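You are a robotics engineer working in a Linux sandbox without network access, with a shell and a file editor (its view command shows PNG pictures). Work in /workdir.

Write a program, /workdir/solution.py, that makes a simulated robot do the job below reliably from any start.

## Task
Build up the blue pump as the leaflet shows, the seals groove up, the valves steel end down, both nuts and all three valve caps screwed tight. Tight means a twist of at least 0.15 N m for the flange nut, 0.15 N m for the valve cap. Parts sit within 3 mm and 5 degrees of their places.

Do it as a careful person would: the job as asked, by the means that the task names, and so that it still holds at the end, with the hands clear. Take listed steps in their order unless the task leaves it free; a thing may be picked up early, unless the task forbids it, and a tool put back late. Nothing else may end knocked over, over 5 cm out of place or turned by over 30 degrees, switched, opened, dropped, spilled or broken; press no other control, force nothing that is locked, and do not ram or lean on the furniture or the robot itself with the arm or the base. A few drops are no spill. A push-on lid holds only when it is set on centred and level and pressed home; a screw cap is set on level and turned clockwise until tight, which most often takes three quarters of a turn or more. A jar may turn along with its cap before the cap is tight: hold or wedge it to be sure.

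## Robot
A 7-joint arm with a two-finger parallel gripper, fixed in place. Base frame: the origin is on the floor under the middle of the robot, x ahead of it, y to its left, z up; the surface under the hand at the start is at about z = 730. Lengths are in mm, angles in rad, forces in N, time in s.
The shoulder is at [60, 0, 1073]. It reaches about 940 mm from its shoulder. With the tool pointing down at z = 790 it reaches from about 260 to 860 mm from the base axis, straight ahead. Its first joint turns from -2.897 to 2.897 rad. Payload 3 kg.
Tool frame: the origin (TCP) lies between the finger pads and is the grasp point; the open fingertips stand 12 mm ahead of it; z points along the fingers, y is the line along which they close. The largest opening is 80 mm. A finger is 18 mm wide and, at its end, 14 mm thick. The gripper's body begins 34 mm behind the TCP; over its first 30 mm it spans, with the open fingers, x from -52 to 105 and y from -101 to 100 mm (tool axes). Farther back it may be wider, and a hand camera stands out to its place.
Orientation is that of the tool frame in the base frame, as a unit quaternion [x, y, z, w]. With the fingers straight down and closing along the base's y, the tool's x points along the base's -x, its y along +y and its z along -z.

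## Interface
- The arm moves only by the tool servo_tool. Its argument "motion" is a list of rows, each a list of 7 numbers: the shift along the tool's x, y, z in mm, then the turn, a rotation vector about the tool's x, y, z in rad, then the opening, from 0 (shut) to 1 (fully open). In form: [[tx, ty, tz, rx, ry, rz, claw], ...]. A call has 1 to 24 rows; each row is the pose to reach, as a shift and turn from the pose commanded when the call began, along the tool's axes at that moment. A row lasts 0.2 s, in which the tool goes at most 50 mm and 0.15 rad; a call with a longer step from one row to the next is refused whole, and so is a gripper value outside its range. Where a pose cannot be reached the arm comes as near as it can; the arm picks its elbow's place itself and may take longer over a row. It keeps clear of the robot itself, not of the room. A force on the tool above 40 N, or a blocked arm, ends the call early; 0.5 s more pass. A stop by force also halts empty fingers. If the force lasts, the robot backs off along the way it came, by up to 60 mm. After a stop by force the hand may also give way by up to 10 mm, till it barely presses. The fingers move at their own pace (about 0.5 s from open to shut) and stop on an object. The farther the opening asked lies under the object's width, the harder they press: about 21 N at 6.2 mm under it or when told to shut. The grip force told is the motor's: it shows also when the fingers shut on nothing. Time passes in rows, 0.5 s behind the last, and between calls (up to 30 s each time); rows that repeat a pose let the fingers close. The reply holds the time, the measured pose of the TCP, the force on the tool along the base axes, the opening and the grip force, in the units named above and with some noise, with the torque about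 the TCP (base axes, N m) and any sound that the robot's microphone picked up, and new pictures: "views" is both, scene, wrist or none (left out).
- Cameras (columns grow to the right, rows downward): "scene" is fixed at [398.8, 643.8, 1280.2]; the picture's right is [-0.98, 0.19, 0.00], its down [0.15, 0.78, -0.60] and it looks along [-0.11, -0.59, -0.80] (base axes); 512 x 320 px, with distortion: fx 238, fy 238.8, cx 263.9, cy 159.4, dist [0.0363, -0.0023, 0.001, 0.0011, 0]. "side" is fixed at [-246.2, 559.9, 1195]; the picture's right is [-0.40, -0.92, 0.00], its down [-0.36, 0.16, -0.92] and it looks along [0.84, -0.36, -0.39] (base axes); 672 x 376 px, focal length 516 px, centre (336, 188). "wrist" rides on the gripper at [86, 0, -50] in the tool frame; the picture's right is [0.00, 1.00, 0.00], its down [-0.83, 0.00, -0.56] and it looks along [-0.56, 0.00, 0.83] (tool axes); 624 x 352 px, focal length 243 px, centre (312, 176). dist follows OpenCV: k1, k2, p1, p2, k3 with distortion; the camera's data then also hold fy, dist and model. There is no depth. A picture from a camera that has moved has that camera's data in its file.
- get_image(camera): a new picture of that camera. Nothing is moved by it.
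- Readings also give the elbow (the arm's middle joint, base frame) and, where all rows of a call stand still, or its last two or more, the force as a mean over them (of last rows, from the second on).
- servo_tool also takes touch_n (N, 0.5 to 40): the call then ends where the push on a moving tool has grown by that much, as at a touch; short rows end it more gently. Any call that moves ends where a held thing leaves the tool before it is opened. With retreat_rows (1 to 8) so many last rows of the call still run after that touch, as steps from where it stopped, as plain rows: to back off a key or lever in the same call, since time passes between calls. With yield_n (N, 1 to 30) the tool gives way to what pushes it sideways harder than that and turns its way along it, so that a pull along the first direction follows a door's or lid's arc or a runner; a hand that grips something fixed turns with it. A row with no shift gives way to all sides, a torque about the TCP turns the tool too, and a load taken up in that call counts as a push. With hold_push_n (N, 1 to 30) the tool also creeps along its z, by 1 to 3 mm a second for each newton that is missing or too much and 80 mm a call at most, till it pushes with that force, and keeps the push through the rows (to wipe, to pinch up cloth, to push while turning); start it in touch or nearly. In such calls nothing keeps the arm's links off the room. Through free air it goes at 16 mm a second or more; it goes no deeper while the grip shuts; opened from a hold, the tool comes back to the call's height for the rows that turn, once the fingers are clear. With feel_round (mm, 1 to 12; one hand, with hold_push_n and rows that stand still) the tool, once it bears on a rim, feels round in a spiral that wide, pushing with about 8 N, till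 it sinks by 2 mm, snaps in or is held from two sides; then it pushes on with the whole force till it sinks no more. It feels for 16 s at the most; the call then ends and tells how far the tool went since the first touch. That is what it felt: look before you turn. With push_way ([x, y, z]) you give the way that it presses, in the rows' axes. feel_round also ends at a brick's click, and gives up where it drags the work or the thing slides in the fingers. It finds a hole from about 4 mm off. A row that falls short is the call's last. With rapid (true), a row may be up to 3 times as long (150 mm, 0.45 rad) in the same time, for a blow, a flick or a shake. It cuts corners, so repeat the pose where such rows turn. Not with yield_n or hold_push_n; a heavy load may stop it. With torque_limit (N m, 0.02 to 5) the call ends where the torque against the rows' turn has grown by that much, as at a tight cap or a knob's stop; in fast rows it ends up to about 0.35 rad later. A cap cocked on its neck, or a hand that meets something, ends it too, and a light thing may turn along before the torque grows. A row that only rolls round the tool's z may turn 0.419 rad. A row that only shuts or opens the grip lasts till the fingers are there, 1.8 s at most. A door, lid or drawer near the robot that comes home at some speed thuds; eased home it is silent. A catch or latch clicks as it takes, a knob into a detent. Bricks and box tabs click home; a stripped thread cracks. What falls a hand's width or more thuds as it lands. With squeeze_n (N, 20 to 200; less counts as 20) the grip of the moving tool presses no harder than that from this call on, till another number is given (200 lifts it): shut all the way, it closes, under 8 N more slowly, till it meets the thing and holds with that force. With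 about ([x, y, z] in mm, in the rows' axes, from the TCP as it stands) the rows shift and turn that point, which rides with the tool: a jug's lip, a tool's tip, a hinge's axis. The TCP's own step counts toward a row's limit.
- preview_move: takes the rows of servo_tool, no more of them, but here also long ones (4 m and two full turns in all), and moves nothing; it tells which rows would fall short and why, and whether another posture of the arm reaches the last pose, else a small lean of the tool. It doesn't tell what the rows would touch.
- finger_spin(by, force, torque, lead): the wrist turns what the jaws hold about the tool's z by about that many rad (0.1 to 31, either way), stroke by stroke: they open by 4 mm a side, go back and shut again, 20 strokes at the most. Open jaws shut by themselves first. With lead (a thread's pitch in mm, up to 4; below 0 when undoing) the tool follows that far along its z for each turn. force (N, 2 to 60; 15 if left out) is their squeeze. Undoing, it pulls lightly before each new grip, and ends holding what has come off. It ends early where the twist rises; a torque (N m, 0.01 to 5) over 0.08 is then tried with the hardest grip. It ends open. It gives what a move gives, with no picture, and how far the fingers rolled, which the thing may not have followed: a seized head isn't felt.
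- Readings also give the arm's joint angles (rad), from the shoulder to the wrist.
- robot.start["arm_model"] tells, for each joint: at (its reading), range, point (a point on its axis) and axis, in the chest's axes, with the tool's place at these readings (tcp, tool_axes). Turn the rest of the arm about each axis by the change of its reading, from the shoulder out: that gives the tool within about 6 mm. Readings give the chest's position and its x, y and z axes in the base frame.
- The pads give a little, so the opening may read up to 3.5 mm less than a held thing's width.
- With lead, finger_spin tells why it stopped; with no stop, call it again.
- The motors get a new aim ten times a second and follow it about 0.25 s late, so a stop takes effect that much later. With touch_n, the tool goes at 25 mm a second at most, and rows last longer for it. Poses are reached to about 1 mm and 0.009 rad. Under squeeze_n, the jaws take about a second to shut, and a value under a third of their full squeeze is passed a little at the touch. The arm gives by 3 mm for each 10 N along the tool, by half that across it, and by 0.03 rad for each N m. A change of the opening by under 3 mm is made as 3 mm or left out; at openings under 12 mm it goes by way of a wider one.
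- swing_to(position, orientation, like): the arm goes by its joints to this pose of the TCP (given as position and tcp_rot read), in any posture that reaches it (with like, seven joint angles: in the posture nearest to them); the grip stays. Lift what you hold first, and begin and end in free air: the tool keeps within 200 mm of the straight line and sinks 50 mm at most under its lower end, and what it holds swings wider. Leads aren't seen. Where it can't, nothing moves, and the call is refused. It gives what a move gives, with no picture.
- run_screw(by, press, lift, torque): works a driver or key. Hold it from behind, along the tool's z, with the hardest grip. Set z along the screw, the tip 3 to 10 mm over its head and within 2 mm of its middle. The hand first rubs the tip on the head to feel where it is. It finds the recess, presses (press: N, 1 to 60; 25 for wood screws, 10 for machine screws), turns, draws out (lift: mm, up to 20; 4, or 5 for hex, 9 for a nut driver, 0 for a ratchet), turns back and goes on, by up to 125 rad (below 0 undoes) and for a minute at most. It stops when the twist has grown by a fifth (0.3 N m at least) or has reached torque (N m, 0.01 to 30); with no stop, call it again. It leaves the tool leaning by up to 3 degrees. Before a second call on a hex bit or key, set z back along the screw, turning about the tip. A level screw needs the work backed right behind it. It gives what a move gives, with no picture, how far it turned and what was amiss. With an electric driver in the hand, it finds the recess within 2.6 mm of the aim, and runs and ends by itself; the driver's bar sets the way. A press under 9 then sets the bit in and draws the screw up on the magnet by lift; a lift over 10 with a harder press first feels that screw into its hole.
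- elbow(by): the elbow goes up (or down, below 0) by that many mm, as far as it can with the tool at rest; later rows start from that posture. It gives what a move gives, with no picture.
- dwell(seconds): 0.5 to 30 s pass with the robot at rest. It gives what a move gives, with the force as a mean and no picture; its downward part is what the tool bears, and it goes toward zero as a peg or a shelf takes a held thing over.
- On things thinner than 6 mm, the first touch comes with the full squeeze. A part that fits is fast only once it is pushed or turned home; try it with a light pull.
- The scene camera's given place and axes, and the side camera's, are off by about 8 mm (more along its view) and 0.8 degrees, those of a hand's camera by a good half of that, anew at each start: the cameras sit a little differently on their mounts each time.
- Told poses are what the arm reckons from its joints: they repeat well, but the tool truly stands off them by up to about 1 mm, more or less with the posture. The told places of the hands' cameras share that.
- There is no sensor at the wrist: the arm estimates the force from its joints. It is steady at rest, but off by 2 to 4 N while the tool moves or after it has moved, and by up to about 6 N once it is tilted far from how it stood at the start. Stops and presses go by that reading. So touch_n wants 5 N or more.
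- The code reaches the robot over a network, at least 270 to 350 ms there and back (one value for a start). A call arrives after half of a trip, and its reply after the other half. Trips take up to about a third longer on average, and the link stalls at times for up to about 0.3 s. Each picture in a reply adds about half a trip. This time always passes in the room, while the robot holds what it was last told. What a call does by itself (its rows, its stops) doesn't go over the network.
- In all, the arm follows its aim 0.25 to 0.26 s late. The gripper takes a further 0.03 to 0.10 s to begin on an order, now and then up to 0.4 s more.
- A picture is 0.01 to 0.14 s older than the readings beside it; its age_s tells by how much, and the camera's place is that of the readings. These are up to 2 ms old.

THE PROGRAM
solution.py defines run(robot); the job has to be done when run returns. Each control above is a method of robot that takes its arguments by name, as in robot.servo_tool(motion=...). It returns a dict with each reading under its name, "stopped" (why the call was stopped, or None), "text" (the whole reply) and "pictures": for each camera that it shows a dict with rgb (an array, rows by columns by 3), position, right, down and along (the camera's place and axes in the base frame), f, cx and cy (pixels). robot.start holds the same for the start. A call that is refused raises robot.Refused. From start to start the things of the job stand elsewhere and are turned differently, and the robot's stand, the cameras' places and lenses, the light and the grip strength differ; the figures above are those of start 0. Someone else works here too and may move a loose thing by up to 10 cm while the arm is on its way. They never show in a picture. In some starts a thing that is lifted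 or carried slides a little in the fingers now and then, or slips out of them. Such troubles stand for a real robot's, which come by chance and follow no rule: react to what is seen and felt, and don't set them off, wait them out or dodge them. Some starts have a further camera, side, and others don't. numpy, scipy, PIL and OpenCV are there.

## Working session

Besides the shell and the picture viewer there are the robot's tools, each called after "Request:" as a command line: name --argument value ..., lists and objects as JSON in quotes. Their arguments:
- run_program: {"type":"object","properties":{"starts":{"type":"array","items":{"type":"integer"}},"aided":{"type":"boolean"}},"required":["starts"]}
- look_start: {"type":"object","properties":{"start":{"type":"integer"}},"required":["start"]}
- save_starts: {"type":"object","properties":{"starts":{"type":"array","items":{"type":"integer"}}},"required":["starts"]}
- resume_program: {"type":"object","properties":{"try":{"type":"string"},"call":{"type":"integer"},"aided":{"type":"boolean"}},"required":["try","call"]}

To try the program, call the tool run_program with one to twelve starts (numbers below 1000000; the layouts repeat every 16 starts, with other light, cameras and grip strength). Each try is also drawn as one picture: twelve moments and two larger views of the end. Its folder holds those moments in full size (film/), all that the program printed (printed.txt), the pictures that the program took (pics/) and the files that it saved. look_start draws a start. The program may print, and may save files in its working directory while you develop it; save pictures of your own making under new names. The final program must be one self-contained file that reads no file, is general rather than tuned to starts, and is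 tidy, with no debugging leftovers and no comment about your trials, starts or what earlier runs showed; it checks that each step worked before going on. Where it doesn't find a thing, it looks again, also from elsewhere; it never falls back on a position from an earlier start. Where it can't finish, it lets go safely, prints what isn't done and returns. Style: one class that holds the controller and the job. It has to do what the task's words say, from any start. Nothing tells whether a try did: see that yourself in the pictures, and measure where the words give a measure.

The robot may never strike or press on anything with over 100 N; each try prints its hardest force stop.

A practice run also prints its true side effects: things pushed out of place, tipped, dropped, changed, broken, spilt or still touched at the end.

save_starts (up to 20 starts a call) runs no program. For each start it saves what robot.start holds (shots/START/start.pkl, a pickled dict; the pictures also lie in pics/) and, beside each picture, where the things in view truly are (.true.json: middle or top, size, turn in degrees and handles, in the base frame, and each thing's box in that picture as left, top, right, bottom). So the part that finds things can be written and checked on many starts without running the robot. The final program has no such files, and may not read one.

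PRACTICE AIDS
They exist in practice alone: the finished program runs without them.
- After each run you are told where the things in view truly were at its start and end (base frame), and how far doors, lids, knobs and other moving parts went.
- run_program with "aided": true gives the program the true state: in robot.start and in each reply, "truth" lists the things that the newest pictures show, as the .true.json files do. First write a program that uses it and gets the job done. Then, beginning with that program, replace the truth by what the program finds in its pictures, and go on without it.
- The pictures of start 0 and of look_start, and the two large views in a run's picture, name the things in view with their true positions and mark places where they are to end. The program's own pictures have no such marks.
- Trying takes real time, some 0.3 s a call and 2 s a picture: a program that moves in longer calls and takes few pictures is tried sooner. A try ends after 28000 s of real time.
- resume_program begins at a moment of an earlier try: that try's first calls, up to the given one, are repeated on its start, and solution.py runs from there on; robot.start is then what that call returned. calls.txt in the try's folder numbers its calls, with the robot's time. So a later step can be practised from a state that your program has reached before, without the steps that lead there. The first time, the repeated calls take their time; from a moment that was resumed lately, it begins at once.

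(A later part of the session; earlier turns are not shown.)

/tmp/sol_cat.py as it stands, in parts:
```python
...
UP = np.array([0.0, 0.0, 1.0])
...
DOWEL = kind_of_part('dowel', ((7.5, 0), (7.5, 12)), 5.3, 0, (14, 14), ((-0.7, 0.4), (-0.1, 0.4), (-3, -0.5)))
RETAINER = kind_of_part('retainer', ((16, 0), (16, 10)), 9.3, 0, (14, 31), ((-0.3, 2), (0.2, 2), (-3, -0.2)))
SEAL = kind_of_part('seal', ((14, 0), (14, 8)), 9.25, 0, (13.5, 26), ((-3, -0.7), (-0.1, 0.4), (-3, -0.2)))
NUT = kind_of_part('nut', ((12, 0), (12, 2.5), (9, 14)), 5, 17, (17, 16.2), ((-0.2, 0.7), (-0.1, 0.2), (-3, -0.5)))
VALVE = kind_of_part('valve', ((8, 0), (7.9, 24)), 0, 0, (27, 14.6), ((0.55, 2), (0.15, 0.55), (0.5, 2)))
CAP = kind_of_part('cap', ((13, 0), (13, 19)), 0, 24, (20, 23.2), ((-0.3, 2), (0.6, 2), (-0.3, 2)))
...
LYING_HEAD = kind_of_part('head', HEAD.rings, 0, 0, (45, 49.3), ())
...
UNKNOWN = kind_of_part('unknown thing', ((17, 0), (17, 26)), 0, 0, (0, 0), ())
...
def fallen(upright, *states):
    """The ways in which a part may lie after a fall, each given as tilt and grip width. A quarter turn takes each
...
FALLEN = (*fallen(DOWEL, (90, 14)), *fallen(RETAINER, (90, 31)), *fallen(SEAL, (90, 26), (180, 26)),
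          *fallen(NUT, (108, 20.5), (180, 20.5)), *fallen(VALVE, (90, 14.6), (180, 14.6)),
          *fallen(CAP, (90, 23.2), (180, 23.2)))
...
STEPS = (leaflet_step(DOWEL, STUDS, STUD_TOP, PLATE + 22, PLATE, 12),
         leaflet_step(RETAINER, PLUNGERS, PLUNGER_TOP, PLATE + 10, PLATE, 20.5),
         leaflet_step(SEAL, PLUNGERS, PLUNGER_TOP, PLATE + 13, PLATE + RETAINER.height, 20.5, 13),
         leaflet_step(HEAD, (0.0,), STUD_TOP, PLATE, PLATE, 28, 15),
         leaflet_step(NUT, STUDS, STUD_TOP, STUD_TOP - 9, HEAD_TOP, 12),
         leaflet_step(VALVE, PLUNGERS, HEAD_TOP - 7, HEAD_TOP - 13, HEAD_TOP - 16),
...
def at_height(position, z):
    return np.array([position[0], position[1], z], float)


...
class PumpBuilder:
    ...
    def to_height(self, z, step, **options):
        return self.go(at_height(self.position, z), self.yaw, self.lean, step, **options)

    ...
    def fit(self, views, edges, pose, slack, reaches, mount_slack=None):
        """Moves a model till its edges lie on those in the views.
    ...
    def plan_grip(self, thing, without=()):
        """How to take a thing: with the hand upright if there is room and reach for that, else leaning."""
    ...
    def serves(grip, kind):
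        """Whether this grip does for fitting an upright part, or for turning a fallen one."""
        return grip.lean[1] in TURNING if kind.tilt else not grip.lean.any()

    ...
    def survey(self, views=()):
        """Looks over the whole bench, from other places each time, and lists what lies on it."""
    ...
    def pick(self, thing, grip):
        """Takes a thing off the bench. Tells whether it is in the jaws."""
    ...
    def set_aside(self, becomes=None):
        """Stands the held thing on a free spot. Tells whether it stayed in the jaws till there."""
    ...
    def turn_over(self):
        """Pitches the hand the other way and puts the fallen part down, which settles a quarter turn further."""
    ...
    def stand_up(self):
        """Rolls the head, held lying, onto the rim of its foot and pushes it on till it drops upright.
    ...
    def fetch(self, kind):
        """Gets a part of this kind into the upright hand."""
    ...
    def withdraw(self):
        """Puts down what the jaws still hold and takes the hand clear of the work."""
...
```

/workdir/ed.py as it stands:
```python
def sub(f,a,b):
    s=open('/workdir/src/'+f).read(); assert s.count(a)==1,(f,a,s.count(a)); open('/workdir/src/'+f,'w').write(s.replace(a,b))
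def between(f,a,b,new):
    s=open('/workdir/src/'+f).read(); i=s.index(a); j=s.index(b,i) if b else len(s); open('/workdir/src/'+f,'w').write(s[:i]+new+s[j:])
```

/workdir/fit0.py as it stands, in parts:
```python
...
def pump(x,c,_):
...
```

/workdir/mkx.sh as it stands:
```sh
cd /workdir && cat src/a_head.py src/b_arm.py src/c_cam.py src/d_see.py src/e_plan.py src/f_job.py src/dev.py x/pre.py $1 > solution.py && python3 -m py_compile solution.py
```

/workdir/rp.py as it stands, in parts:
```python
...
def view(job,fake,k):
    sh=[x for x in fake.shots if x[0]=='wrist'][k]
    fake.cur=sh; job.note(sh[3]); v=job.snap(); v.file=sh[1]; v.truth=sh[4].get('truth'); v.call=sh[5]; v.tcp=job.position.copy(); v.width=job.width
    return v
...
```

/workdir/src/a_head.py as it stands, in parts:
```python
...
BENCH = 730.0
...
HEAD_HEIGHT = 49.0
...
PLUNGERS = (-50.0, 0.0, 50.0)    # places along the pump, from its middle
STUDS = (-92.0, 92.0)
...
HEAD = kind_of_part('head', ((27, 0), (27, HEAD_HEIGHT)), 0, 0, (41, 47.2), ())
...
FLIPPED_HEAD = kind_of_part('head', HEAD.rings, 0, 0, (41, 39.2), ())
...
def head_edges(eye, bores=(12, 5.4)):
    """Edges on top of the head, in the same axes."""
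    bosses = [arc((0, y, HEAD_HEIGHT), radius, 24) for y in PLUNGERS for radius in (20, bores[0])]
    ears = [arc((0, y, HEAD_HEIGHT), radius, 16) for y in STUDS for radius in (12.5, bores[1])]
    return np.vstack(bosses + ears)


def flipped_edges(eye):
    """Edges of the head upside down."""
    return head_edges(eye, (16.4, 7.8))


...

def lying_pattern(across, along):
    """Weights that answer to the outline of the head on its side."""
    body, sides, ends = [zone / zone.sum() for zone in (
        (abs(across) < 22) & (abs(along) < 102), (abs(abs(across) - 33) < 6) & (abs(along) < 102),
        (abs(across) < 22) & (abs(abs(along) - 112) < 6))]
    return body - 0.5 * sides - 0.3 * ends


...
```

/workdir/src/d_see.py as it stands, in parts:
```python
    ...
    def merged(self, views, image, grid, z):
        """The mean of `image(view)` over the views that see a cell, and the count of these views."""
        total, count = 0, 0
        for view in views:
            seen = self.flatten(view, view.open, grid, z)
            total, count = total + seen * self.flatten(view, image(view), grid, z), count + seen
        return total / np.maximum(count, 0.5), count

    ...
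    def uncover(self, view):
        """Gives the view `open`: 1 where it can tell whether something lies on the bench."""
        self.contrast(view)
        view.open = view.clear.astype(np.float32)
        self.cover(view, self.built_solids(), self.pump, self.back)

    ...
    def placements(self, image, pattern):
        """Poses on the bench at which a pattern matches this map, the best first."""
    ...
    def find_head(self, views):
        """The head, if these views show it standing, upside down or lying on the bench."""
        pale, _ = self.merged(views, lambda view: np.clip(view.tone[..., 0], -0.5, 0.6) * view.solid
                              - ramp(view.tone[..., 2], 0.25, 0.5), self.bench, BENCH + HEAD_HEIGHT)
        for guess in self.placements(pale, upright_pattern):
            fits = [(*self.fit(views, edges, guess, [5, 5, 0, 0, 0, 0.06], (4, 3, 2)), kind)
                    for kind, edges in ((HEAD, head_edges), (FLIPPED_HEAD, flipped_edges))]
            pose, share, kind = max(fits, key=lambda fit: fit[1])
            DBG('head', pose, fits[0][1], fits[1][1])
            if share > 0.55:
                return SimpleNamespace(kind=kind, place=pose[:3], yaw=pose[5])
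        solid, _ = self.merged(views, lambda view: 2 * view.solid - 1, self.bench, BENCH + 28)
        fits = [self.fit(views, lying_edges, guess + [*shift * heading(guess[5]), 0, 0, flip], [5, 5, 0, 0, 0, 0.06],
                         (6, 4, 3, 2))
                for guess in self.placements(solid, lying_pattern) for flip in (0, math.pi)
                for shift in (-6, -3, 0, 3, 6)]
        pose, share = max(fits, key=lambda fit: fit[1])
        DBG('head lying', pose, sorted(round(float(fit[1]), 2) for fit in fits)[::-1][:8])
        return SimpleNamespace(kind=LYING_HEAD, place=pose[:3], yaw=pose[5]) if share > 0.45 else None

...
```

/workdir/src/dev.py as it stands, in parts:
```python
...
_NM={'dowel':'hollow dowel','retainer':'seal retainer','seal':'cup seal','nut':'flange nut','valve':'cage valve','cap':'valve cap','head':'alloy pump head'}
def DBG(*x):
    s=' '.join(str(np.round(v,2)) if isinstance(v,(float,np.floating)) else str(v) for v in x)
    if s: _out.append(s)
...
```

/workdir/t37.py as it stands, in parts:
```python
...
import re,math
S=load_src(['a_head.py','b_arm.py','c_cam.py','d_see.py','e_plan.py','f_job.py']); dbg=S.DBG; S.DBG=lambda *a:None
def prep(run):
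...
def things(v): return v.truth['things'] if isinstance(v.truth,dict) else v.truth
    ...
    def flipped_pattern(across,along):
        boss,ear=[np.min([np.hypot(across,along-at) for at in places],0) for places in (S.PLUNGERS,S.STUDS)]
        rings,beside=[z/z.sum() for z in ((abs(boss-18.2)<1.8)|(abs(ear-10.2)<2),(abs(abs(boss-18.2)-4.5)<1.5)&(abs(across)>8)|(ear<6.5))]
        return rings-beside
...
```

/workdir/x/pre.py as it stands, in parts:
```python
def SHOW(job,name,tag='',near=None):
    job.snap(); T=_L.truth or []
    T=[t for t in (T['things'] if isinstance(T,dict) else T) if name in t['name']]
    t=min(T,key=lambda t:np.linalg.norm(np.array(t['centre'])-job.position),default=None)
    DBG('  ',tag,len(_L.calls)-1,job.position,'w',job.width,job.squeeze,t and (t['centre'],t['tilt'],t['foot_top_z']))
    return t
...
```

```bash
cd /workdir && cat > /tmp/e4.py <<'E'
import sys; sys.path.insert(0,'/workdir')
from ed import *
sub('a_head.py','return head_edges(eye, (16.4, 7.8))','return head_edges(eye, (17, 8.4)) - [0, 0, 0.9, 0, 0, 0]')
sub('a_head.py','def lying_pattern(','''def flipped_pattern(across, along):
    """Weights that answer to the thin rings of the head's foot."""
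    boss, ear = [np.min([np.hypot(across, along - at) for at in places], 0) for places in (PLUNGERS, STUDS)]
    rings, beside = [zone / zone.sum() for zone in (
        (abs(boss - 18.2) < 1.8) | (abs(ear - 10.2) < 2),
        (abs(abs(boss - 18.2) - 4.5) < 1.5) & (abs(across) > 8) | (ear < 6.5))]
    return rings - beside


def lying_pattern(''')
between('d_see.py',"        for guess in self.placements(pale, upright_pattern):","        solid, _ = self.merged(views, lambda view: 2","""        light, _ = self.merged(views, lambda view: np.clip(view.tone[..., 0], -0.5, 1.5), self.bench, BENCH + HEAD_HEIGHT)
        fits = [(*self.fit(views, edges, guess, [5, 5, 0, 0, 0, 0.06], (4, 3, 2)), kind)
                for kind, edges, guesses in ((HEAD, head_edges, self.placements(pale, upright_pattern)),
                                             (FLIPPED_HEAD, flipped_edges, self.placements(light, flipped_pattern)[:2]))
                for guess in guesses]
        pose, share, kind = max(fits, key=lambda fit: fit[1])
        DBG('head', pose, [round(float(fit[1]), 2) for fit in fits])
        if share > 0.48:
            return SimpleNamespace(kind=kind, place=pose[:3], yaw=pose[5])
""")
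E
python3 /tmp/e4.py && sh mk.sh && cat > t38.py <<'E'
from t37 import *
import time
for run in sys.argv[1:]:
    run='runs/'+run; job,f,W,V=prep(run); job.pump_views=V
    # surveys = runs of 12 pictures at z=930
    Z=[abs(x[3]['position'][2]-930)<3 and x[3]['gripper_width']<3 for x in W]; k=15; n=0
    print(run)
    while k+12<=len(W):
        if all(Z[k:k+12]):
            vs=[view(job,f,j) for j in range(k,k+12)]; k+=12; n+=1
            for v in vs: job.uncover(v)
            t=[t for v in vs for t in things(v) if 'head' in t['name']]
            if not t or t[-1]['centre'][2]>800: break
            out=[]; S.DBG=lambda *a:out.append(a) if a[0]=='head' else 0; t0=time.time(); h=job.find_head(vs); S.DBG=lambda *a:None
            print('  ',t[-1]['centre'],t[-1]['tilt'],'->',h and (h.kind.grip_width,h.place[:2].round()),out[0][2],round(time.time()-t0,1))
            if n>=3: break
        else: k+=1
E
python3 t38.py 046_start18 046_start21 046_start23 047_start33 047_start36 2>&1 | cut -c1-170
```

```text
runs/046_start18
   [336.0, -422.0, 755.0] 0 -> (47.2, array([ 336., -423.])) [0.74, 0.21, 0.22, 0.19, 0.2, 0.18, 0.2, 0.35, 0.35, 0.11] 0.9
   [189.0, -377.0, 754.0] 180 -> (39.2, array([ 191., -378.])) [0.2, 0.2, 0.18, 0.19, 0.18, 0.18, 0.2, 0.22, 0.5, 0.42] 0.8
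   [189.0, -377.0, 754.0] 180 -> (39.2, array([ 191., -378.])) [0.27, 0.21, 0.18, 0.2, 0.19, 0.19, 0.16, 0.2, 0.51, 0.43] 0.8
runs/046_start21
   [490.0, -95.0, 755.0] 0 -> (47.2, array([490., -96.])) [0.83, 0.83, 0.26, 0.28, 0.26, 0.26, 0.27, 0.28, 0.39, 0.3] 0.9
   [350.0, -171.0, 754.0] 180 -> (39.2, array([ 350., -171.])) [0.27, 0.24, 0.26, 0.24, 0.3, 0.24, 0.22, 0.24, 0.63, 0.51] 0.8
   [350.0, -171.0, 754.0] 180 -> (39.2, array([ 350., -171.])) [0.27, 0.24, 0.23, 0.25, 0.29, 0.25, 0.28, 0.31, 0.61, 0.13] 0.8
runs/046_start23
   [366.0, -81.0, 755.0] 0 -> (47.2, array([366., -81.])) [0.89, 0.89, 0.37, 0.33, 0.36, 0.32, 0.32, 0.3, 0.48, 0.33] 0.9
   [301.0, -66.0, 764.0] 81 -> (49.3, array([303., -65.])) [0.33, 0.29, 0.31, 0.31, 0.28, 0.34, 0.3, 0.29, 0.36, 0.38] 5.6
   [333.0, 29.0, 753.0] 85 -> (49.3, array([334.,  28.])) [0.33, 0.36, 0.32, 0.37, 0.36, 0.34, 0.35, 0.32, 0.38, 0.16] 5.3
runs/047_start33
   [484.0, -130.0, 755.0] 0 -> (47.2, array([ 483., -129.])) [0.79, 0.25, 0.26, 0.22, 0.78, 0.25, 0.24, 0.26, 0.4, 0.28] 0.9
   [507.0, -136.0, 753.0] 85 -> (49.3, array([ 506., -135.])) [0.24, 0.21, 0.24, 0.24, 0.22, 0.24, 0.23, 0.22, 0.17, 0.15] 6.9
   [478.0, -138.0, 753.0] 85 -> (49.3, array([ 477., -137.])) [0.24, 0.27, 0.27, 0.25, 0.25, 0.25, 0.23, 0.26, 0.18, 0.31] 6.7
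runs/047_start36
   [396.0, 318.0, 755.0] 0 -> (47.2, array([395., 319.])) [0.9, 0.9, 0.27, 0.29, 0.27, 0.26, 0.25, 0.24, 0.45, 0.36] 0.9
   [396.0, 318.0, 755.0] 0 -> (47.2, array([395., 319.])) [0.87, 0.87, 0.29, 0.26, 0.26, 0.27, 0.27, 0.25, 0.45, 0.35] 0.9
   [396.0, 318.0, 755.0] 0 -> (47.2, array([395., 319.])) [0.85, 0.3, 0.28, 0.3, 0.27, 0.86, 0.29, 0.27, 0.46, 0.36] 0.9
```

```bash
cd /workdir && cat > x/rec.py <<'E'
import copy
def make_fallen(job,K,n):
    side,*rest=[k for k in FALLEN if k.upright is K]
    start=fallen(K,(180,K.grip_width+(4 if K is NUT else 0)))[0]; start.then=side
    flip=copy.copy(side); flip.tilt=math.pi-side.tilt+1e-9; flip.then=rest[0] if rest else K
    for _ in range(3):
        job.fetch(K)
        if job.set_aside(start): break
    thing=job.things[-1]; thing.kind=start
    if K is NUT: thing.yaw=0
    for m in range(n):
        for _ in range(3):
            kind=thing.kind; grip=job.plan_grip(thing)
            if not grip or not job.pick(thing,grip): DBG('NOGRIP',grip); return
            if job.serves(grip,kind): job.turn_over(); break
            job.set_aside(); thing=job.things[-1]
        thing=job.things[-1]; job.to_height(800,10)
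        t=SHOW(job,_NM[K.name],'made'); DBG('MADE',K.name,m,t and t['tilt'],t and np.array(t['centre'][:2])-thing.place[:2])
        if not t or abs(t['tilt']-90)>30 or m==n-1: break
        thing.place=at_height(t['centre'],BENCH); thing.kind=flip
    thing.kind=UNKNOWN
def only(job,K):
    spare=copy.copy(K); spare.name='spare'; spare.upright=spare
    parts=sorted([t for t in job.things if t.kind is K],key=lambda t:-getattr(job.plan_grip(t),'merit',-99))
    for t in parts[1:]: t.kind=spare
    step=[s for s in STEPS if s.kind is K][0]
    job.to_do=[(s,a) for s,a in job.to_do if s is not step]+[(step,0.0)]
def DEV(job):
    n=int(abs(job.pump[0])+abs(job.pump[1]))
    plan={0:[(SEAL,2),(NUT,2),(DOWEL,1)],1:[(SEAL,2),(VALVE,2),(RETAINER,1)],2:[(CAP,2),(VALVE,1),(NUT,1)],3:[(HEAD,2),(CAP,1)]}
    which=min(WHICH,key=lambda w:math.dist(w[:2],job.pump[:2]))[2]
    for K,n in plan[which]:
        try:
            if K is HEAD:
                job.fetch(HEAD); job.stand_up(); job.survey()
                t=SHOW(job,'head','made'); lying=[t for t in job.things if t.kind is LYING_HEAD]
                if lying and job.pick(lying[0],job.plan_grip(lying[0])):
                    job.held.turned+=math.pi; job.stand_up()
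            else:
                only(job,K); make_fallen(job,K,n)
            DBG('RECOVER',K.name,len(_L.calls))
            job.survey(); job.fetch(K)
            t=SHOW(job,_NM[K.name],'got'); DBG('GOT',K.name,t and t['tilt'],len(_L.calls))
            job.set_aside()
        except RuntimeError as e:
            DBG('GAVE UP',e)
            if job.held: job.withdraw()
            job.to_do=[(s,a) for s,a in job.to_do if s.kind is not K]
E
python3 - <<'E'
import glob,re
for s in (1,3,4,9,12,13,15,5):
    for f in sorted(glob.glob(f'/workdir/runs/*_start*/out.txt'))[::-1]:
        if int(f.split('start')[1].split('/')[0])%16==s:
            c=[l for l in open(f) if l.startswith('calib [')]
            if c: print(s,c[-1][:30]); break
E
```

```text
1 calib [594.34 -68.71 730.     
3 calib [505.29 335.95 730.     
4 calib [469.7  371.57 730.     
9 calib [320.45 544.38 730.     
12 calib [470.49 300.26 730.     
13 calib [400.62 370.47 730.     
15 calib [540.72 372.3  730.     
5 calib [ 595.37 -169.35  730.  
```

```bash
cd /workdir && echo "WHICH=[(594,-68,0),(505,336,1),(320,544,2),(470,300,3),(595,-169,3),(400,370,2)]" >> x/rec.py && sh mkx.sh x/rec.py
```

```text
(no output)
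```

Request:
run_program --starts '[49,51,57,60,53,61]' --aided true

```text
start 49: the program ran to its end; ended at 3177 s after 2622 calls; force stops 1, the hardest at 40 N; side effects: none; picture: runs/049_start49/film.png
truly, at the start (base frame, mm): alloy pump head middle [484.0, -130.0, 755.0], turned 79.0 degrees; hollow dowel middle [572.0, 179.0, 736.0], turned 87.0 degrees; hollow dowel middle [471.0, 6.0, 736.0], turned -151.0 degrees; seal retainer middle [492.0, 94.0, 735.0], turned -165.0 degrees; cup seal middle [397.0, -13.0, 734.0], turned -1.0 degrees; cage valve middle [637.0, -318.0, 742.0], turned -132.0 degrees; seal retainer middle [400.0, 221.0, 735.0], turned -44.0 degrees; cup seal middle [713.0, 252.0, 734.0], turned 155.0 degrees; cage valve middle [661.0, -228.0, 742.0], turned -175.0 degrees; seal retainer middle [685.0, 79.0, 735.0], turned 40.0 degrees; cup seal middle [618.0, 194.0, 734.0], turned 13.0 degrees; cage valve middle [706.0, -166.0, 742.0], turned -68.0 degrees; flange nut middle [775.0, -242.0, 737.0], turned -50.0 degrees; flange nut middle [705.0, -10.0, 737.0], turned -148.0 degrees; valve cap middle [489.0, -274.0, 739.0], turned 167.0 degrees; valve cap middle [609.0, -255.0, 739.0], turned -133.0 degrees
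truly, at the end (base frame, mm): alloy pump head middle [484.0, -130.0, 755.0], turned 79.0 degrees; hollow dowel middle [574.0, 120.0, 736.0], turned 145.0 degrees; hollow dowel middle [385.0, 31.0, 736.0], turned 164.0 degrees; seal retainer middle [492.0, 94.0, 735.0], turned -165.0 degrees; cup seal middle [414.0, 134.0, 734.0], turned -147.0 degrees; cage valve middle [637.0, -318.0, 742.0], turned -132.0 degrees; seal retainer middle [400.0, 221.0, 735.0], turned -44.0 degrees; cup seal middle [713.0, 252.0, 734.0], turned 155.0 degrees; seal retainer middle [685.0, 79.0, 735.0], turned 40.0 degrees; cup seal middle [618.0, 194.0, 734.0], turned 13.0 degrees; flange nut middle [775.0, -242.0, 737.0], turned -50.0 degrees; flange nut middle [705.0, -10.0, 737.0], turned -148.0 degrees; valve cap middle [489.0, -274.0, 739.0], turned 167.0 degrees; valve cap middle [609.0, -255.0, 739.0], turned -133.0 degrees; valve cap middle [700.0, -62.0, 739.0], turned -178.0 degrees; brass jet middle [610.0, 251.0, 740.0], turned -67.0 degrees

start 51: the program ran to its end; ended at 1254 s after 747 calls; force stops 0; side effects: none; picture: runs/049_start51/film.png
truly, at the start (base frame, mm): alloy pump head middle [390.0, 189.0, 755.0], turned 149.0 degrees; hollow dowel middle [621.0, 352.0, 736.0], turned -18.0 degrees; hollow dowel middle [565.0, 392.0, 736.0], turned -132.0 degrees; seal retainer middle [292.0, 361.0, 735.0], turned 112.0 degrees; cup seal middle [218.0, 385.0, 734.0], turned -40.0 degrees; cage valve middle [579.0, 123.0, 742.0], turned -60.0 degrees; seal retainer middle [534.0, 460.0, 735.0], turned 120.0 degrees; cup seal middle [388.0, 434.0, 734.0], turned 52.0 degrees; cage valve middle [560.0, 166.0, 742.0], turned -34.0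 degrees; seal retainer middle [421.0, 498.0, 735.0], turned -174.0 degrees; cup seal middle [432.0, 617.0, 734.0], turned 57.0 degrees; cage valve middle [671.0, 277.0, 742.0], turned -24.0 degrees; flange nut middle [762.0, 246.0, 737.0], turned 129.0 degrees; flange nut middle [606.0, 435.0, 737.0], turned -133.0 degrees; valve cap middle [479.0, 65.0, 739.0], turned -70.0 degrees; valve cap middle [499.0, 217.0, 739.0], turned -134.0 degrees
truly, at the end (base frame, mm): alloy pump head middle [390.0, 189.0, 755.0], turned 149.0 degrees; hollow dowel middle [621.0, 352.0, 736.0], turned -18.0 degrees; hollow dowel middle [565.0, 392.0, 736.0], turned -132.0 degrees; seal retainer middle [283.0, 319.0, 735.0], turned 158.0 degrees; cup seal middle [636.0, 194.0, 734.0], turned 129.0 degrees; cage valve middle [579.0, 123.0, 742.0], turned -60.0 degrees; seal retainer middle [534.0, 460.0, 735.0], turned 120.0 degrees; cup seal middle [388.0, 434.0, 734.0], turned 52.0 degrees; cage valve middle [362.0, 313.0, 742.0], turned -6.0 degrees; seal retainer middle [421.0, 498.0, 735.0], turned -174.0 degrees; cup seal middle [432.0, 617.0, 734.0], turned 57.0 degrees; cage valve middle [671.0, 277.0, 742.0], turned -24.0 degrees; flange nut middle [762.0, 246.0, 737.0], turned 129.0 degrees; flange nut middle [606.0, 435.0, 737.0], turned -133.0 degrees; valve cap middle [479.0, 65.0, 739.0], turned -70.0 degrees; valve cap middle [499.0, 217.0, 739.0], turned -134.0 degrees

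start 57: the program ran to its end; ended at 1649 s after 1064 calls; force stops 0; side effects: none; picture: runs/049_start57/film.png
truly, at the start (base frame, mm): alloy pump head middle [304.0, 409.0, 755.0], turned -175.0 degrees; hollow dowel middle [84.0, 612.0, 736.0], turned -134.0 degrees; hollow dowel middle [80.0, 512.0, 736.0], turned -94.0 degrees; seal retainer middle [161.0, 442.0, 735.0], turned 177.0 degrees; cup seal middle [128.0, 366.0, 734.0], turned 111.0 degrees; cage valve middle [521.0, 496.0, 742.0], turned 13.0 degrees; seal retainer middle [282.0, 477.0, 735.0], turned -177.0 degrees; cup seal middle [120.0, 543.0, 734.0], turned -1.0 degrees; cage valve middle [507.0, 441.0, 742.0], turned 64.0 degrees; seal retainer middle [358.0, 655.0, 735.0], turned -93.0 degrees; cup seal middle [224.0, 685.0, 734.0], turned -109.0 degrees; cage valve middle [415.0, 643.0, 742.0], turned -107.0 degrees; flange nut middle [464.0, 629.0, 737.0], turned 132.0 degrees; flange nut middle [304.0, 657.0, 737.0], turned 124.0 degrees; valve cap middle [582.0, 451.0, 739.0], turned -62.0 degrees; valve cap middle [426.0, 472.0, 739.0], turned 18.0 degrees
truly, at the end (base frame, mm): alloy pump head middle [304.0, 409.0, 755.0], turned -175.0 degrees; hollow dowel middle [84.0, 612.0, 736.0], turned -134.0 degrees; hollow dowel middle [80.0, 512.0, 736.0], turned -94.0 degrees; seal retainer middle [161.0, 442.0, 735.0], turned 177.0 degrees; cup seal middle [128.0, 366.0, 734.0], turned 111.0 degrees; cage valve middle [521.0, 496.0, 742.0], turned 13.0 degrees; seal retainer middle [282.0, 477.0, 735.0], turned -177.0 degrees; cup seal middle [120.0, 543.0, 734.0], turned -1.0 degrees; cage valve middle [539.0, 419.0, 742.0], turned 102.0 degrees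; seal retainer middle [358.0, 655.0, 735.0], turned -93.0 degrees; cup seal middle [224.0, 685.0, 734.0], turned -109.0 degrees; cage valve middle [415.0, 643.0, 742.0], turned -107.0 degrees; flange nut middle [494.0, 628.0, 737.0], turned -150.0 degrees; flange nut middle [304.0, 657.0, 737.0], turned 124.0 degrees; valve cap middle [466.0, 373.0, 742.0], turned -169.0 degrees; valve cap middle [426.0, 472.0, 739.0], turned 18.0 degrees

start 60: the program crashed; ended at 174 s after 112 calls; force stops 1, the hardest at 40 N; side effects: none; picture: runs/049_start60/film.png
truly, at the start (base frame, mm): alloy pump head middle [360.0, 151.0, 755.0], turned -65.0 degrees; hollow dowel middle [294.0, 522.0, 736.0], turned 141.0 degrees; hollow dowel middle [215.0, 401.0, 736.0], turned -180.0 degrees; seal retainer middle [329.0, 342.0, 735.0], turned 34.0 degrees; cup seal middle [282.0, 312.0, 734.0], turned -100.0 degrees; cage valve middle [486.0, 72.0, 742.0], turned -56.0 degrees; seal retainer middle [268.0, 422.0, 735.0], turned 169.0 degrees; cup seal middle [366.0, 551.0, 734.0], turned 82.0 degrees; cage valve middle [529.0, 142.0, 742.0], turned -6.0 degrees; seal retainer middle [423.0, 233.0, 735.0], turned 141.0 degrees; cup seal middle [513.0, 381.0, 734.0], turned 53.0 degrees; cage valve middle [662.0, 300.0, 742.0], turned -29.0 degrees; flange nut middle [589.0, 372.0, 737.0], turned 178.0 degrees; flange nut middle [763.0, 170.0, 737.0], turned 101.0 degrees; valve cap middle [609.0, -4.0, 739.0], turned -133.0 degrees; valve cap middle [591.0, 55.0, 739.0], turned -32.0 degrees
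truly, at the end (base frame, mm): alloy pump head middle [314.0, 202.0, 753.0], turned 135.0 degrees; hollow dowel middle [294.0, 522.0, 736.0], turned 141.0 degrees; hollow dowel middle [215.0, 401.0, 736.0], turned -180.0 degrees; seal retainer middle [329.0, 342.0, 735.0], turned 34.0 degrees; cup seal middle [282.0, 312.0, 734.0], turned -100.0 degrees; cage valve middle [486.0, 72.0, 742.0], turned -56.0 degrees; seal retainer middle [268.0, 422.0, 735.0], turned 169.0 degrees; cup seal middle [366.0, 551.0, 734.0], turned 82.0 degrees; cage valve middle [529.0, 142.0, 742.0], turned -6.0 degrees; seal retainer middle [423.0, 233.0, 735.0], turned 141.0 degrees; cup seal middle [513.0, 381.0, 734.0], turned 53.0 degrees; cage valve middle [662.0, 300.0, 742.0], turned -29.0 degrees; flange nut middle [589.0, 372.0, 737.0], turned 178.0 degrees; flange nut middle [763.0, 170.0, 737.0], turned 101.0 degrees; valve cap middle [609.0, -4.0, 739.0], turned -133.0 degrees; valve cap middle [591.0, 55.0, 739.0], turned -32.0 degrees
Traceback (most recent call last):
  File "solution.py", line 1651, in run
    try: _run(_L)
         ~~~~^^^^
  File "solution.py", line 1667, in _run
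    job=PumpBuilder(robot); BEGIN(job); DEV(job)
                                        ~~~^^^^^
  File "solution.py", line 1704, in DEV
    if lying and job.pick(lying[0],job.plan_grip(lying[0])):
                 ~~~~~~~~^^^^^^^^^^^^^^^^^^^^^^^^^^^^^^^^^^
  File "solution.py", line 1269, in pick
    kind, rise = thing.kind, grip.position - thing.place
                             ^^^^^^^^^^^^^
AttributeError: 'NoneType' object has no attribute 'position'

start 53: the program ran to its end; ended at 790 s after 471 calls; force stops 0; side effects: none; picture: runs/049_start53/film.png
truly, at the start (base frame, mm): alloy pump head middle [490.0, -95.0, 755.0], turned -75.0 degrees; hollow dowel middle [468.0, 138.0, 736.0], turned -140.0 degrees; hollow dowel middle [404.0, -21.0, 736.0], turned -105.0 degrees; seal retainer middle [702.0, -211.0, 735.0], turned 141.0 degrees; cup seal middle [417.0, 94.0, 734.0], turned 138.0 degrees; cage valve middle [516.0, -381.0, 742.0], turned -74.0 degrees; seal retainer middle [397.0, 34.0, 735.0], turned -119.0 degrees; cup seal middle [678.0, -88.0, 734.0], turned 15.0 degrees; cage valve middle [582.0, -378.0, 742.0], turned -93.0 degrees; seal retainer middle [557.0, 105.0, 735.0], turned -111.0 degrees; cup seal middle [649.0, -7.0, 734.0], turned -89.0 degrees; cage valve middle [533.0, -344.0, 742.0], turned 151.0 degrees; flange nut middle [682.0, -286.0, 737.0], turned -27.0 degrees; flange nut middle [697.0, -382.0, 737.0], turned 79.0 degrees; valve cap middle [416.0, -366.0, 739.0], turned 51.0 degrees; valve cap middle [639.0, -386.0, 739.0], turned -73.0 degrees
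truly, at the end (base frame, mm): alloy pump head middle [472.0, -171.0, 755.0], turned -90.0 degrees; hollow dowel middle [468.0, 138.0, 736.0], turned -140.0 degrees; hollow dowel middle [404.0, -21.0, 736.0], turned -105.0 degrees; seal retainer middle [702.0, -211.0, 735.0], turned 141.0 degrees; cup seal middle [417.0, 94.0, 734.0], turned 138.0 degrees; cage valve middle [516.0, -381.0, 742.0], turned -74.0 degrees; seal retainer middle [397.0, 34.0, 735.0], turned -119.0 degrees; cup seal middle [678.0, -88.0, 734.0], turned 15.0 degrees; cage valve middle [582.0, -378.0, 742.0], turned -93.0 degrees; seal retainer middle [557.0, 105.0, 735.0], turned -111.0 degrees; cup seal middle [649.0, -7.0, 734.0], turned -89.0 degrees; cage valve middle [533.0, -344.0, 742.0], turned 151.0 degrees; flange nut middle [682.0, -286.0, 737.0], turned -27.0 degrees; flange nut middle [697.0, -382.0, 737.0], turned 79.0 degrees; valve cap middle [496.0, 3.0, 739.0], turned -159.0 degrees; valve cap middle [739.0, -106.0, 739.0], turned -117.0 degrees

start 61: the program ran to its end; ended at 2671 s after 2186 calls; force stops 0; side effects: pressed on wallx- with the arm or base; picture: runs/049_start61/film.png
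truly, at the start (base frame, mm): alloy pump head middle [326.0, 271.0, 755.0], turned -42.0 degrees; hollow dowel middle [544.0, 312.0, 736.0], turned 15.0 degrees; hollow dowel middle [318.0, 363.0, 736.0], turned -180.0 degrees; seal retainer middle [157.0, 407.0, 735.0], turned -63.0 degrees; cup seal middle [54.0, 439.0, 734.0], turned -47.0 degrees; cage valve middle [502.0, 150.0, 742.0], turned -15.0 degrees; seal retainer middle [319.0, 675.0, 735.0], turned 178.0 degrees; cup seal middle [288.0, 623.0, 734.0], turned 138.0 degrees; cage valve middle [490.0, 223.0, 742.0], turned -20.0 degrees; seal retainer middle [258.0, 471.0, 735.0], turned 151.0 degrees; cup seal middle [412.0, 578.0, 734.0], turned 106.0 degrees; cage valve middle [551.0, 233.0, 742.0], turned -4.0 degrees; flange nut middle [538.0, 99.0, 737.0], turned 40.0 degrees; flange nut middle [598.0, 369.0, 737.0], turned -28.0 degrees; valve cap middle [347.0, 149.0, 739.0], turned -122.0 degrees; valve cap middle [587.0, 199.0, 739.0], turned 43.0 degrees
truly, at the end (base frame, mm): alloy pump head middle [325.0, 282.0, 755.0], turned -37.0 degrees; hollow dowel middle [544.0, 312.0, 736.0], turned 15.0 degrees; hollow dowel middle [318.0, 363.0, 736.0], turned -180.0 degrees; seal retainer middle [157.0, 407.0, 735.0], turned -63.0 degrees; cup seal middle [54.0, 439.0, 734.0], turned -47.0 degrees; cage valve middle [519.0, 138.0, 742.0], turned -25.0 degrees; seal retainer middle [319.0, 675.0, 735.0], turned 178.0 degrees; cup seal middle [288.0, 623.0, 734.0], turned 138.0 degrees; cage valve middle [490.0, 223.0, 742.0], turned -20.0 degrees; seal retainer middle [258.0, 471.0, 735.0], turned 151.0 degrees; cup seal middle [412.0, 578.0, 734.0], turned 106.0 degrees; cage valve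 middle [551.0, 233.0, 742.0], turned -4.0 degrees; flange nut middle [547.0, 95.0, 737.0], turned 42.0 degrees; flange nut middle [598.0, 369.0, 737.0], turned -28.0 degrees; valve cap middle [382.0, 119.0, 739.0], turned 177.0 degrees; valve cap middle [587.0, 199.0, 739.0], turned 43.0 degrees
```

```bash
cd /workdir; for s in 49 51; do echo == $s; grep -e MADE -e RECOVER -e GOT -e GAVE -e NOGRIP -e '^inspect' -e MISSED -e '^pick' -e '!! [0-9rs]' -e '^spots' runs/049_start$s/out.txt | grep -v 'left the tool' | sed 's/np.float64//g; s/array//g; s/ z \[.*//; s/\.0\([],]\)/\1/g; s/  */ /g' | cut -c1-150 | head -70; done
```

```text
== 49
pick 59 seal [397.35 -13.73] yaw 0.17 [0. 0. 0.] 12
spots [0]
pick 88 seal [412.4 57.1] yaw 1.31 [0. 0.9 0. ] 12
spots [0]
MADE seal 0 90 [-4.5 8.1]
pick 113 seal [409. 66.] yaw 1.57 [0. 0.9 0. ] 12
spots [0]
MADE seal 1 180 [-0.1 1.6]
RECOVER seal 139
inspect 182 [413.63 58.46] 4 ('seal', 3.14, ([412.56, 58.59]), (0.0), (0.67)) true [413, 59, 734] yaw -98.0 tilt 180
pick 182 seal [412.56 58.59] yaw 1.57 [0. 0.9 0. ] 12
spots [2, 2, 2, 0]
 !! reach 219 [480, 14.8, 929.3] [-0.293, 0.195, 0.436, 2.204, 2.852, -0.574, -2.571]
 !! reach 220 [482.1, 11.3, 928.1] [-0.316, 0.204, 0.44, 2.196, 2.869, -0.572, -2.611]
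 !! reach 221 [484.1, 8.1, 926.7] [-0.326, 0.211, 0.44, 2.19, 2.871, -0.571, -2.63]
 !! reach 222 [485.1, 5.5, 925.9] [-0.335, 0.216, 0.442, 2.187, 2.873, -0.569, -2.649]
 !! reach 223 [484.6, 0.1, 924.6] [-0.349, 0.216, 0.442, 2.19, 2.875, -0.564, -2.663]
 !! reach 224 [483.7, -5.6, 923.6] [-0.403, 0.225, 0.478, 2.187, 2.878, -0.574, -2.695]
 !! reach 225 [482.3, -10.4, 922.4] [-0.424, 0.225, 0.489, 2.192, 2.878, -0.569, -2.707]
 !! reach 226 [482, -15.7, 920.9] [-0.45, 0.227, 0.501, 2.194, 2.878, -0.564, -2.73]
 !! reach 227 [480.3, -20.3, 920.6] [-0.49, 0.234, 0.529, 2.192, 2.876, -0.574, -2.744]
 !! reach 228 [480, -25.3, 919.6] [-0.503, 0.234, 0.527, 2.194, 2.878, -0.567, -2.756]
 !! reach 229 [478.7, -30.5, 917.9] [-0.56, 0.243, 0.569, 2.196, 2.878, -0.567, -2.782]
 !! reach 230 [478.8, -34.7, 917.1] [-0.567, 0.251, 0.567, 2.19, 2.869, -0.574, -2.786]
 !! reach 231 [476.8, -39.2, 915.7] [-0.583, 0.25, 0.572, 2.196, 2.873, -0.571, -2.81]
 !! reach 232 [476.4, -43, 915] [-0.593, 0.251, 0.572, 2.196, 2.875, -0.567, -2.82]
 !! reach 234 [475.6, -43.3, 914.9] [-0.595, 0.25, 0.572, 2.199, 2.876, -0.567, -2.822]
 !! reach 236 [475.6, -41.4, 914.8] [-0.59, 0.25, 0.572, 2.199, 2.875, -0.567, -2.815]
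 !! reach 238 [476.9, -38.9, 915.6] [-0.588, 0.251, 0.578, 2.196, 2.873, -0.571, -2.819]
 !! reach 240 [477.6, -39.8, 916.2] [-0.592, 0.253, 0.578, 2.192, 2.875, -0.572, -2.82]
 !! reach 242 [478.8, -42.8, 917.4] [-0.599, 0.255, 0.579, 2.185, 2.876, -0.578, -2.831]
 !! reach 244 [482.4, -46, 915.9] [-0.623, 0.264, 0.595, 2.18, 2.868, -0.569, -2.896]
 !! reach 245 [485.7, -48.8, 918.3] [-0.653, 0.265, 0.616, 2.173, 2.871, -0.564, -2.962]
 !! reach 246 [488.9, -51.7, 919.9] [-0.689, 0.278, 0.642, 2.157, 2.876, -0.576, -3.04]
 !! reach 247 [491.5, -53, 921] [-0.707, 0.278, 0.656, 2.155, 2.876, -0.569, -3.079]
 !! reach 248 [491.7, -53.9, 921.1] [-0.712, 0.281, 0.66, 2.154, 2.878, -0.569, -3.093]
 !! reach 250 [492, -54.6, 923.3] [-0.74, 0.281, 0.686, 2.152, 2.875, -0.572, -3.15]
 !! reach 252 [492.9, -51.6, 925.5] [-0.766, 0.276, 0.717, 2.157, 2.876, -0.567, -3.197]
 !! reach 254 [494.2, -51, 925.8] [-0.778, 0.284, 0.731, 2.15, 2.875, -0.571, -3.227]
 !! reach 256 [495.8, -51, 927] [-0.782, 0.284, 0.74, 2.147, 2.868, -0.572, -3.246]
 !! reach 258 [496.7, -53.1, 927] [-0.796, 0.291, 0.747, 2.143, 2.868, -0.576, -3.271]
 !! reach 260 [473.6, -6.2, 920.7] [-0.431, 0.215, 0.515, 2.218, 2.852, -0.571, -2.772]
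 !! reach 261 [465.2, 9.6, 916.9] [-0.356, 0.211, 0.494, 2.238, 2.829, -0.578, -2.588]
 !! reach 262 [460.2, 18.4, 915.1] [-0.225, 0.201, 0.379, 2.246, 2.855, -0.572, -2.524]
 !! reach 263 [456.1, 25.6, 912.7] [-0.188, 0.197, 0.37, 2.258, 2.84, -0.571, -2.431]
 !! reach 264 [452.7, 32.7, 910.8] [-0.164, 0.199, 0.365, 2.265, 2.836, -0.572, -2.356]
 !! reach 265 [448, 40, 909.4] [-0.138, 0.197, 0.361, 2.274, 2.838, -0.574, -2.281]
 !! reach 266 [443.5, 47.7, 906.9] [-0.112, 0.199, 0.356, 2.279, 2.836, -0.574, -2.201]
 !! reach 267 [440.2, 54.3, 905.1] [-0.079, 0.201, 0.349, 2.286, 2.824, -0.576, -2.114]
 !! reach 268 [436.5, 61.2, 903.9] [-0.059, 0.201, 0.347, 2.29, 2.829, -0.576, -2.056]
 !! reach 269 [432.7, 67.9, 901.7] [-0.035, 0.204, 0.342, 2.293, 2.831, -0.578, -1.984]
 !! reach 270 [429, 74.1, 900.7] [-0.019, 0.199, 0.34, 2.304, 2.84, -0.569, -1.93]
 !! reach 271 [424.7, 81.7, 899.6] [0.003, 0.199, 0.339, 2.307, 2.843, -0.571, -1.864]
 !! reach 274 [422.3, 86.1, 902.1] [-0.016, 0.19, 0.361, 2.311, 2.868, -0.572, -1.927]
 !! reach 275 [417.6, 96.5, 901] [-0.058, 0.194, 0.426, 2.314, 2.875, -0.571, -2.026]
 !! reach 276 [413.2, 106.6, 899.7] [-0.113, 0.195, 0.504, 2.323, 2.876, -0.564, -2.112]
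 !! reach 277 [411.6, 110.3, 899.1] [-0.148, 0.208, 0.546, 2.318, 2.871, -0.572, -2.145]
 !! reach 278 [408.7, 115.2, 898.3] [-0.15, 0.208, 0.564, 2.323, 2.869, -0.565, -2.18]
 !! reach 279 [407.1, 119.4, 896.8] [-0.18, 0.22, 0.599, 2.318, 2.871, -0.572, -2.218]
 !! reach 280 [404.3, 123.8, 896.2] [-0.183, 0.22, 0.614, 2.323, 2.869, -0.569, -2.25]
 !! reach 281 [403.6, 128.5, 900.1] [-0.197, 0.209, 0.641, 2.325, 2.878, -0.569, -2.286]
 !! reach 282 [403.2, 131.9, 903.1] [-0.202, 0.201, 0.66, 2.328, 2.869, -0.569, -2.302]
 !! reach 283 [402.4, 133.6, 903.2] [-0.229, 0.202, 0.684, 2.327, 2.876, -0.567, -2.328]
 !! reach 286 [399, 148.7, 854.7] [0.061, 0.367, 0.436, 2.25, 2.847, -0.576, -2.426]
 !! reach 287 [397.2, 147.9, 861.4] [0.049, 0.339, 0.447, 2.267, 2.857, -0.571, -2.433]
 !! reach 288 [397.2, 147.6, 865.2] [0.031, 0.328, 0.459, 2.272, 2.869, -0.571, -2.449]
 !! reach 289 [395.7, 148, 867.7] [-0.026, 0.319, 0.525, 2.285, 2.843, -0.569, -2.613]
 !! reach 292 [398.4, 149.2, 828.8] [-0.183, 0.497, 0.754, 2.286, 2.499, -0.574, -3.646]
 !! reach 293 [397.4, 148.9, 836.4] [-0.206, 0.469, 0.777, 2.302, 2.512, -0.571, -3.655]
 !! reach 294 [396.9, 149.4, 839.6] [-0.215, 0.463, 0.787, 2.302, 2.52, -0.576, -3.66]
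== 51
pick 59 seal [219.03 384.48] yaw 2.01 [0. 0. 0.] 12
spots [0]
pick 81 seal [635.5 193.7] yaw 7.59 [ 0. -0.5 0. ] 11.5
spots [4, 2, 0]
MADE seal 0 90 [9.6 4.9]
pick 107 seal [222. 370.] yaw 9.34 [ 0. -0.5 0. ] 10
 MISSED 26.4 0.0
NOGRIP namespace(position=([222. , 370. , 746.3]), yaw=(9.33788650188691), lean=([ 0. , -0.5, 0. ]), opening=43, merit=(9.446700581710473), worth=10, 
RECOVER seal 122
inspect 166 [222.64 363.7 ] 4 ('seal', 1.57, ([221.81, 369.82]), (2.99), (0.67)) true [222, 370, 744] yaw 84.0 tilt 90
pick 166 seal [221.81 369.82] yaw 6.14 [ 0. -0.5 0. ] 12
spots [2, 0]
inspect 234 [206.99 343.21] 4 ('seal', 0, ([206.31, 343.52]), (0.0), (0.76)) true [206, 344, 734] yaw 143.0 tilt 0
pick 234 seal [206.31 343.52] yaw 1.92 [0. 0. 0.] 12
GOT seal 0 247
spots [0]
pick 260 valve [560.04 165.33] yaw 1.4 [0. 0. 0.] 12
spots [2, 0]
pick 285 valve [304.8 449.1] yaw 8.38 [ 0. -0.5 0. ] 12
spots [4, 2, 2, 0]
MADE valve 0 90 [-8.7 -7. ]
pick 313 valve [334. 488.] yaw 7.07 [ 0. -0.5 0. ] 11.5
spots [2, 0]
MADE valve 1 180 [ 3.7 -3.3]
RECOVER valve 337
inspect 380 [209.92 342.48] 4 ('valve', 3.14, ([209.96, 341.6 ]), (0.0), (0.61)) true [210, 342, 742] yaw 99.0 tilt 180
pick 380 valve [209.96 341.6 ] yaw 1.31 [0. 0.9 0. ] 12
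spots [0]
inspect 447 [298.98 445.76] 4 ('valve', 1.57, ([298.81, 445.74]), (0.7), (0.51)) true [299, 446, 738] yaw 134.0 tilt 90
pick 447 valve [298.81 445.74] yaw 3.84 [ 0. -0.5 0. ] 8.5
spots [2, 0]
inspect 518 [320.05 469.55] 4 ('valve', 0, ([319.91, 469.58]), (0.0), (0.64)) true [320, 470, 742] yaw 24.0 tilt 0
pick 518 valve [319.91 469.58] yaw 1.83 [0. 0. 0.] 12
GOT valve 1 534
spots [0]
pick 547 retainer [292.02 361.21] yaw 2.01 [0. 0. 0.] 12
spots [0]
pick 573 retainer [282. 318.6] yaw 2.62 [0. 0.9 0. ] 12
spots [2, 0]
 !! reach 587 [318.3, 378.2, 774] [0.96, 0.532, 0.016, 2.691, 0.016, -0.579, -0.003]
 !! reach 588 [319.9, 379.5, 769.8] [0.962, 0.543, 0.014, 2.681, 0.019, -0.571, -0.007]
 !! reach 589 [319.8, 379.2, 768.6] [0.962, 0.548, 0.014, 2.679, 0.019, -0.574, -0.007]
 !! reach 590 [320.3, 380.3, 761.2] [0.965, 0.572, 0.012, 2.662, 0.024, -0.572, -0.01]
 !! reach 591 [320.5, 380.1, 759.4] [1.045, 0.579, -0.08, 2.66, -0.058, -0.576, 0.082]
 !! reach 592 [321.1, 380.5, 751.4] [0.986, 0.604, -0.01, 2.644, 0.009, -0.578, 0.009]
 !! reach 593 [320.8, 380.6, 751.9] [0.944, 0.602, 0.038, 2.644, 0.054, -0.576, -0.042]
MADE retainer 0 90 [4.1 5.4]
RECOVER retainer 599
inspect 642 [143.39 507.92] 4 None None
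inspect 659 [320.21 390.61] 4 ('retainer', 1.57, ([324.83, 386.11]), (7.13), (0.49)) true [325, 386, 746] yaw -35.0 tilt 90
pick 659 retainer [324.83 386.11] yaw 10.27 [ 0. -0.5 0. ] 6
spots [0]
inspect 724 [281.1 318.72] 4 ('retainer', 0, ([281.17, 317.6 ]), (0.0), (0.68)) true [281, 319, 735] yaw 158.0 tilt 180
pick 724 retainer [281.17 317.6 ] yaw 2.01 [0. 0. 0.] 12
GOT retainer 180 735
spots [0]
```

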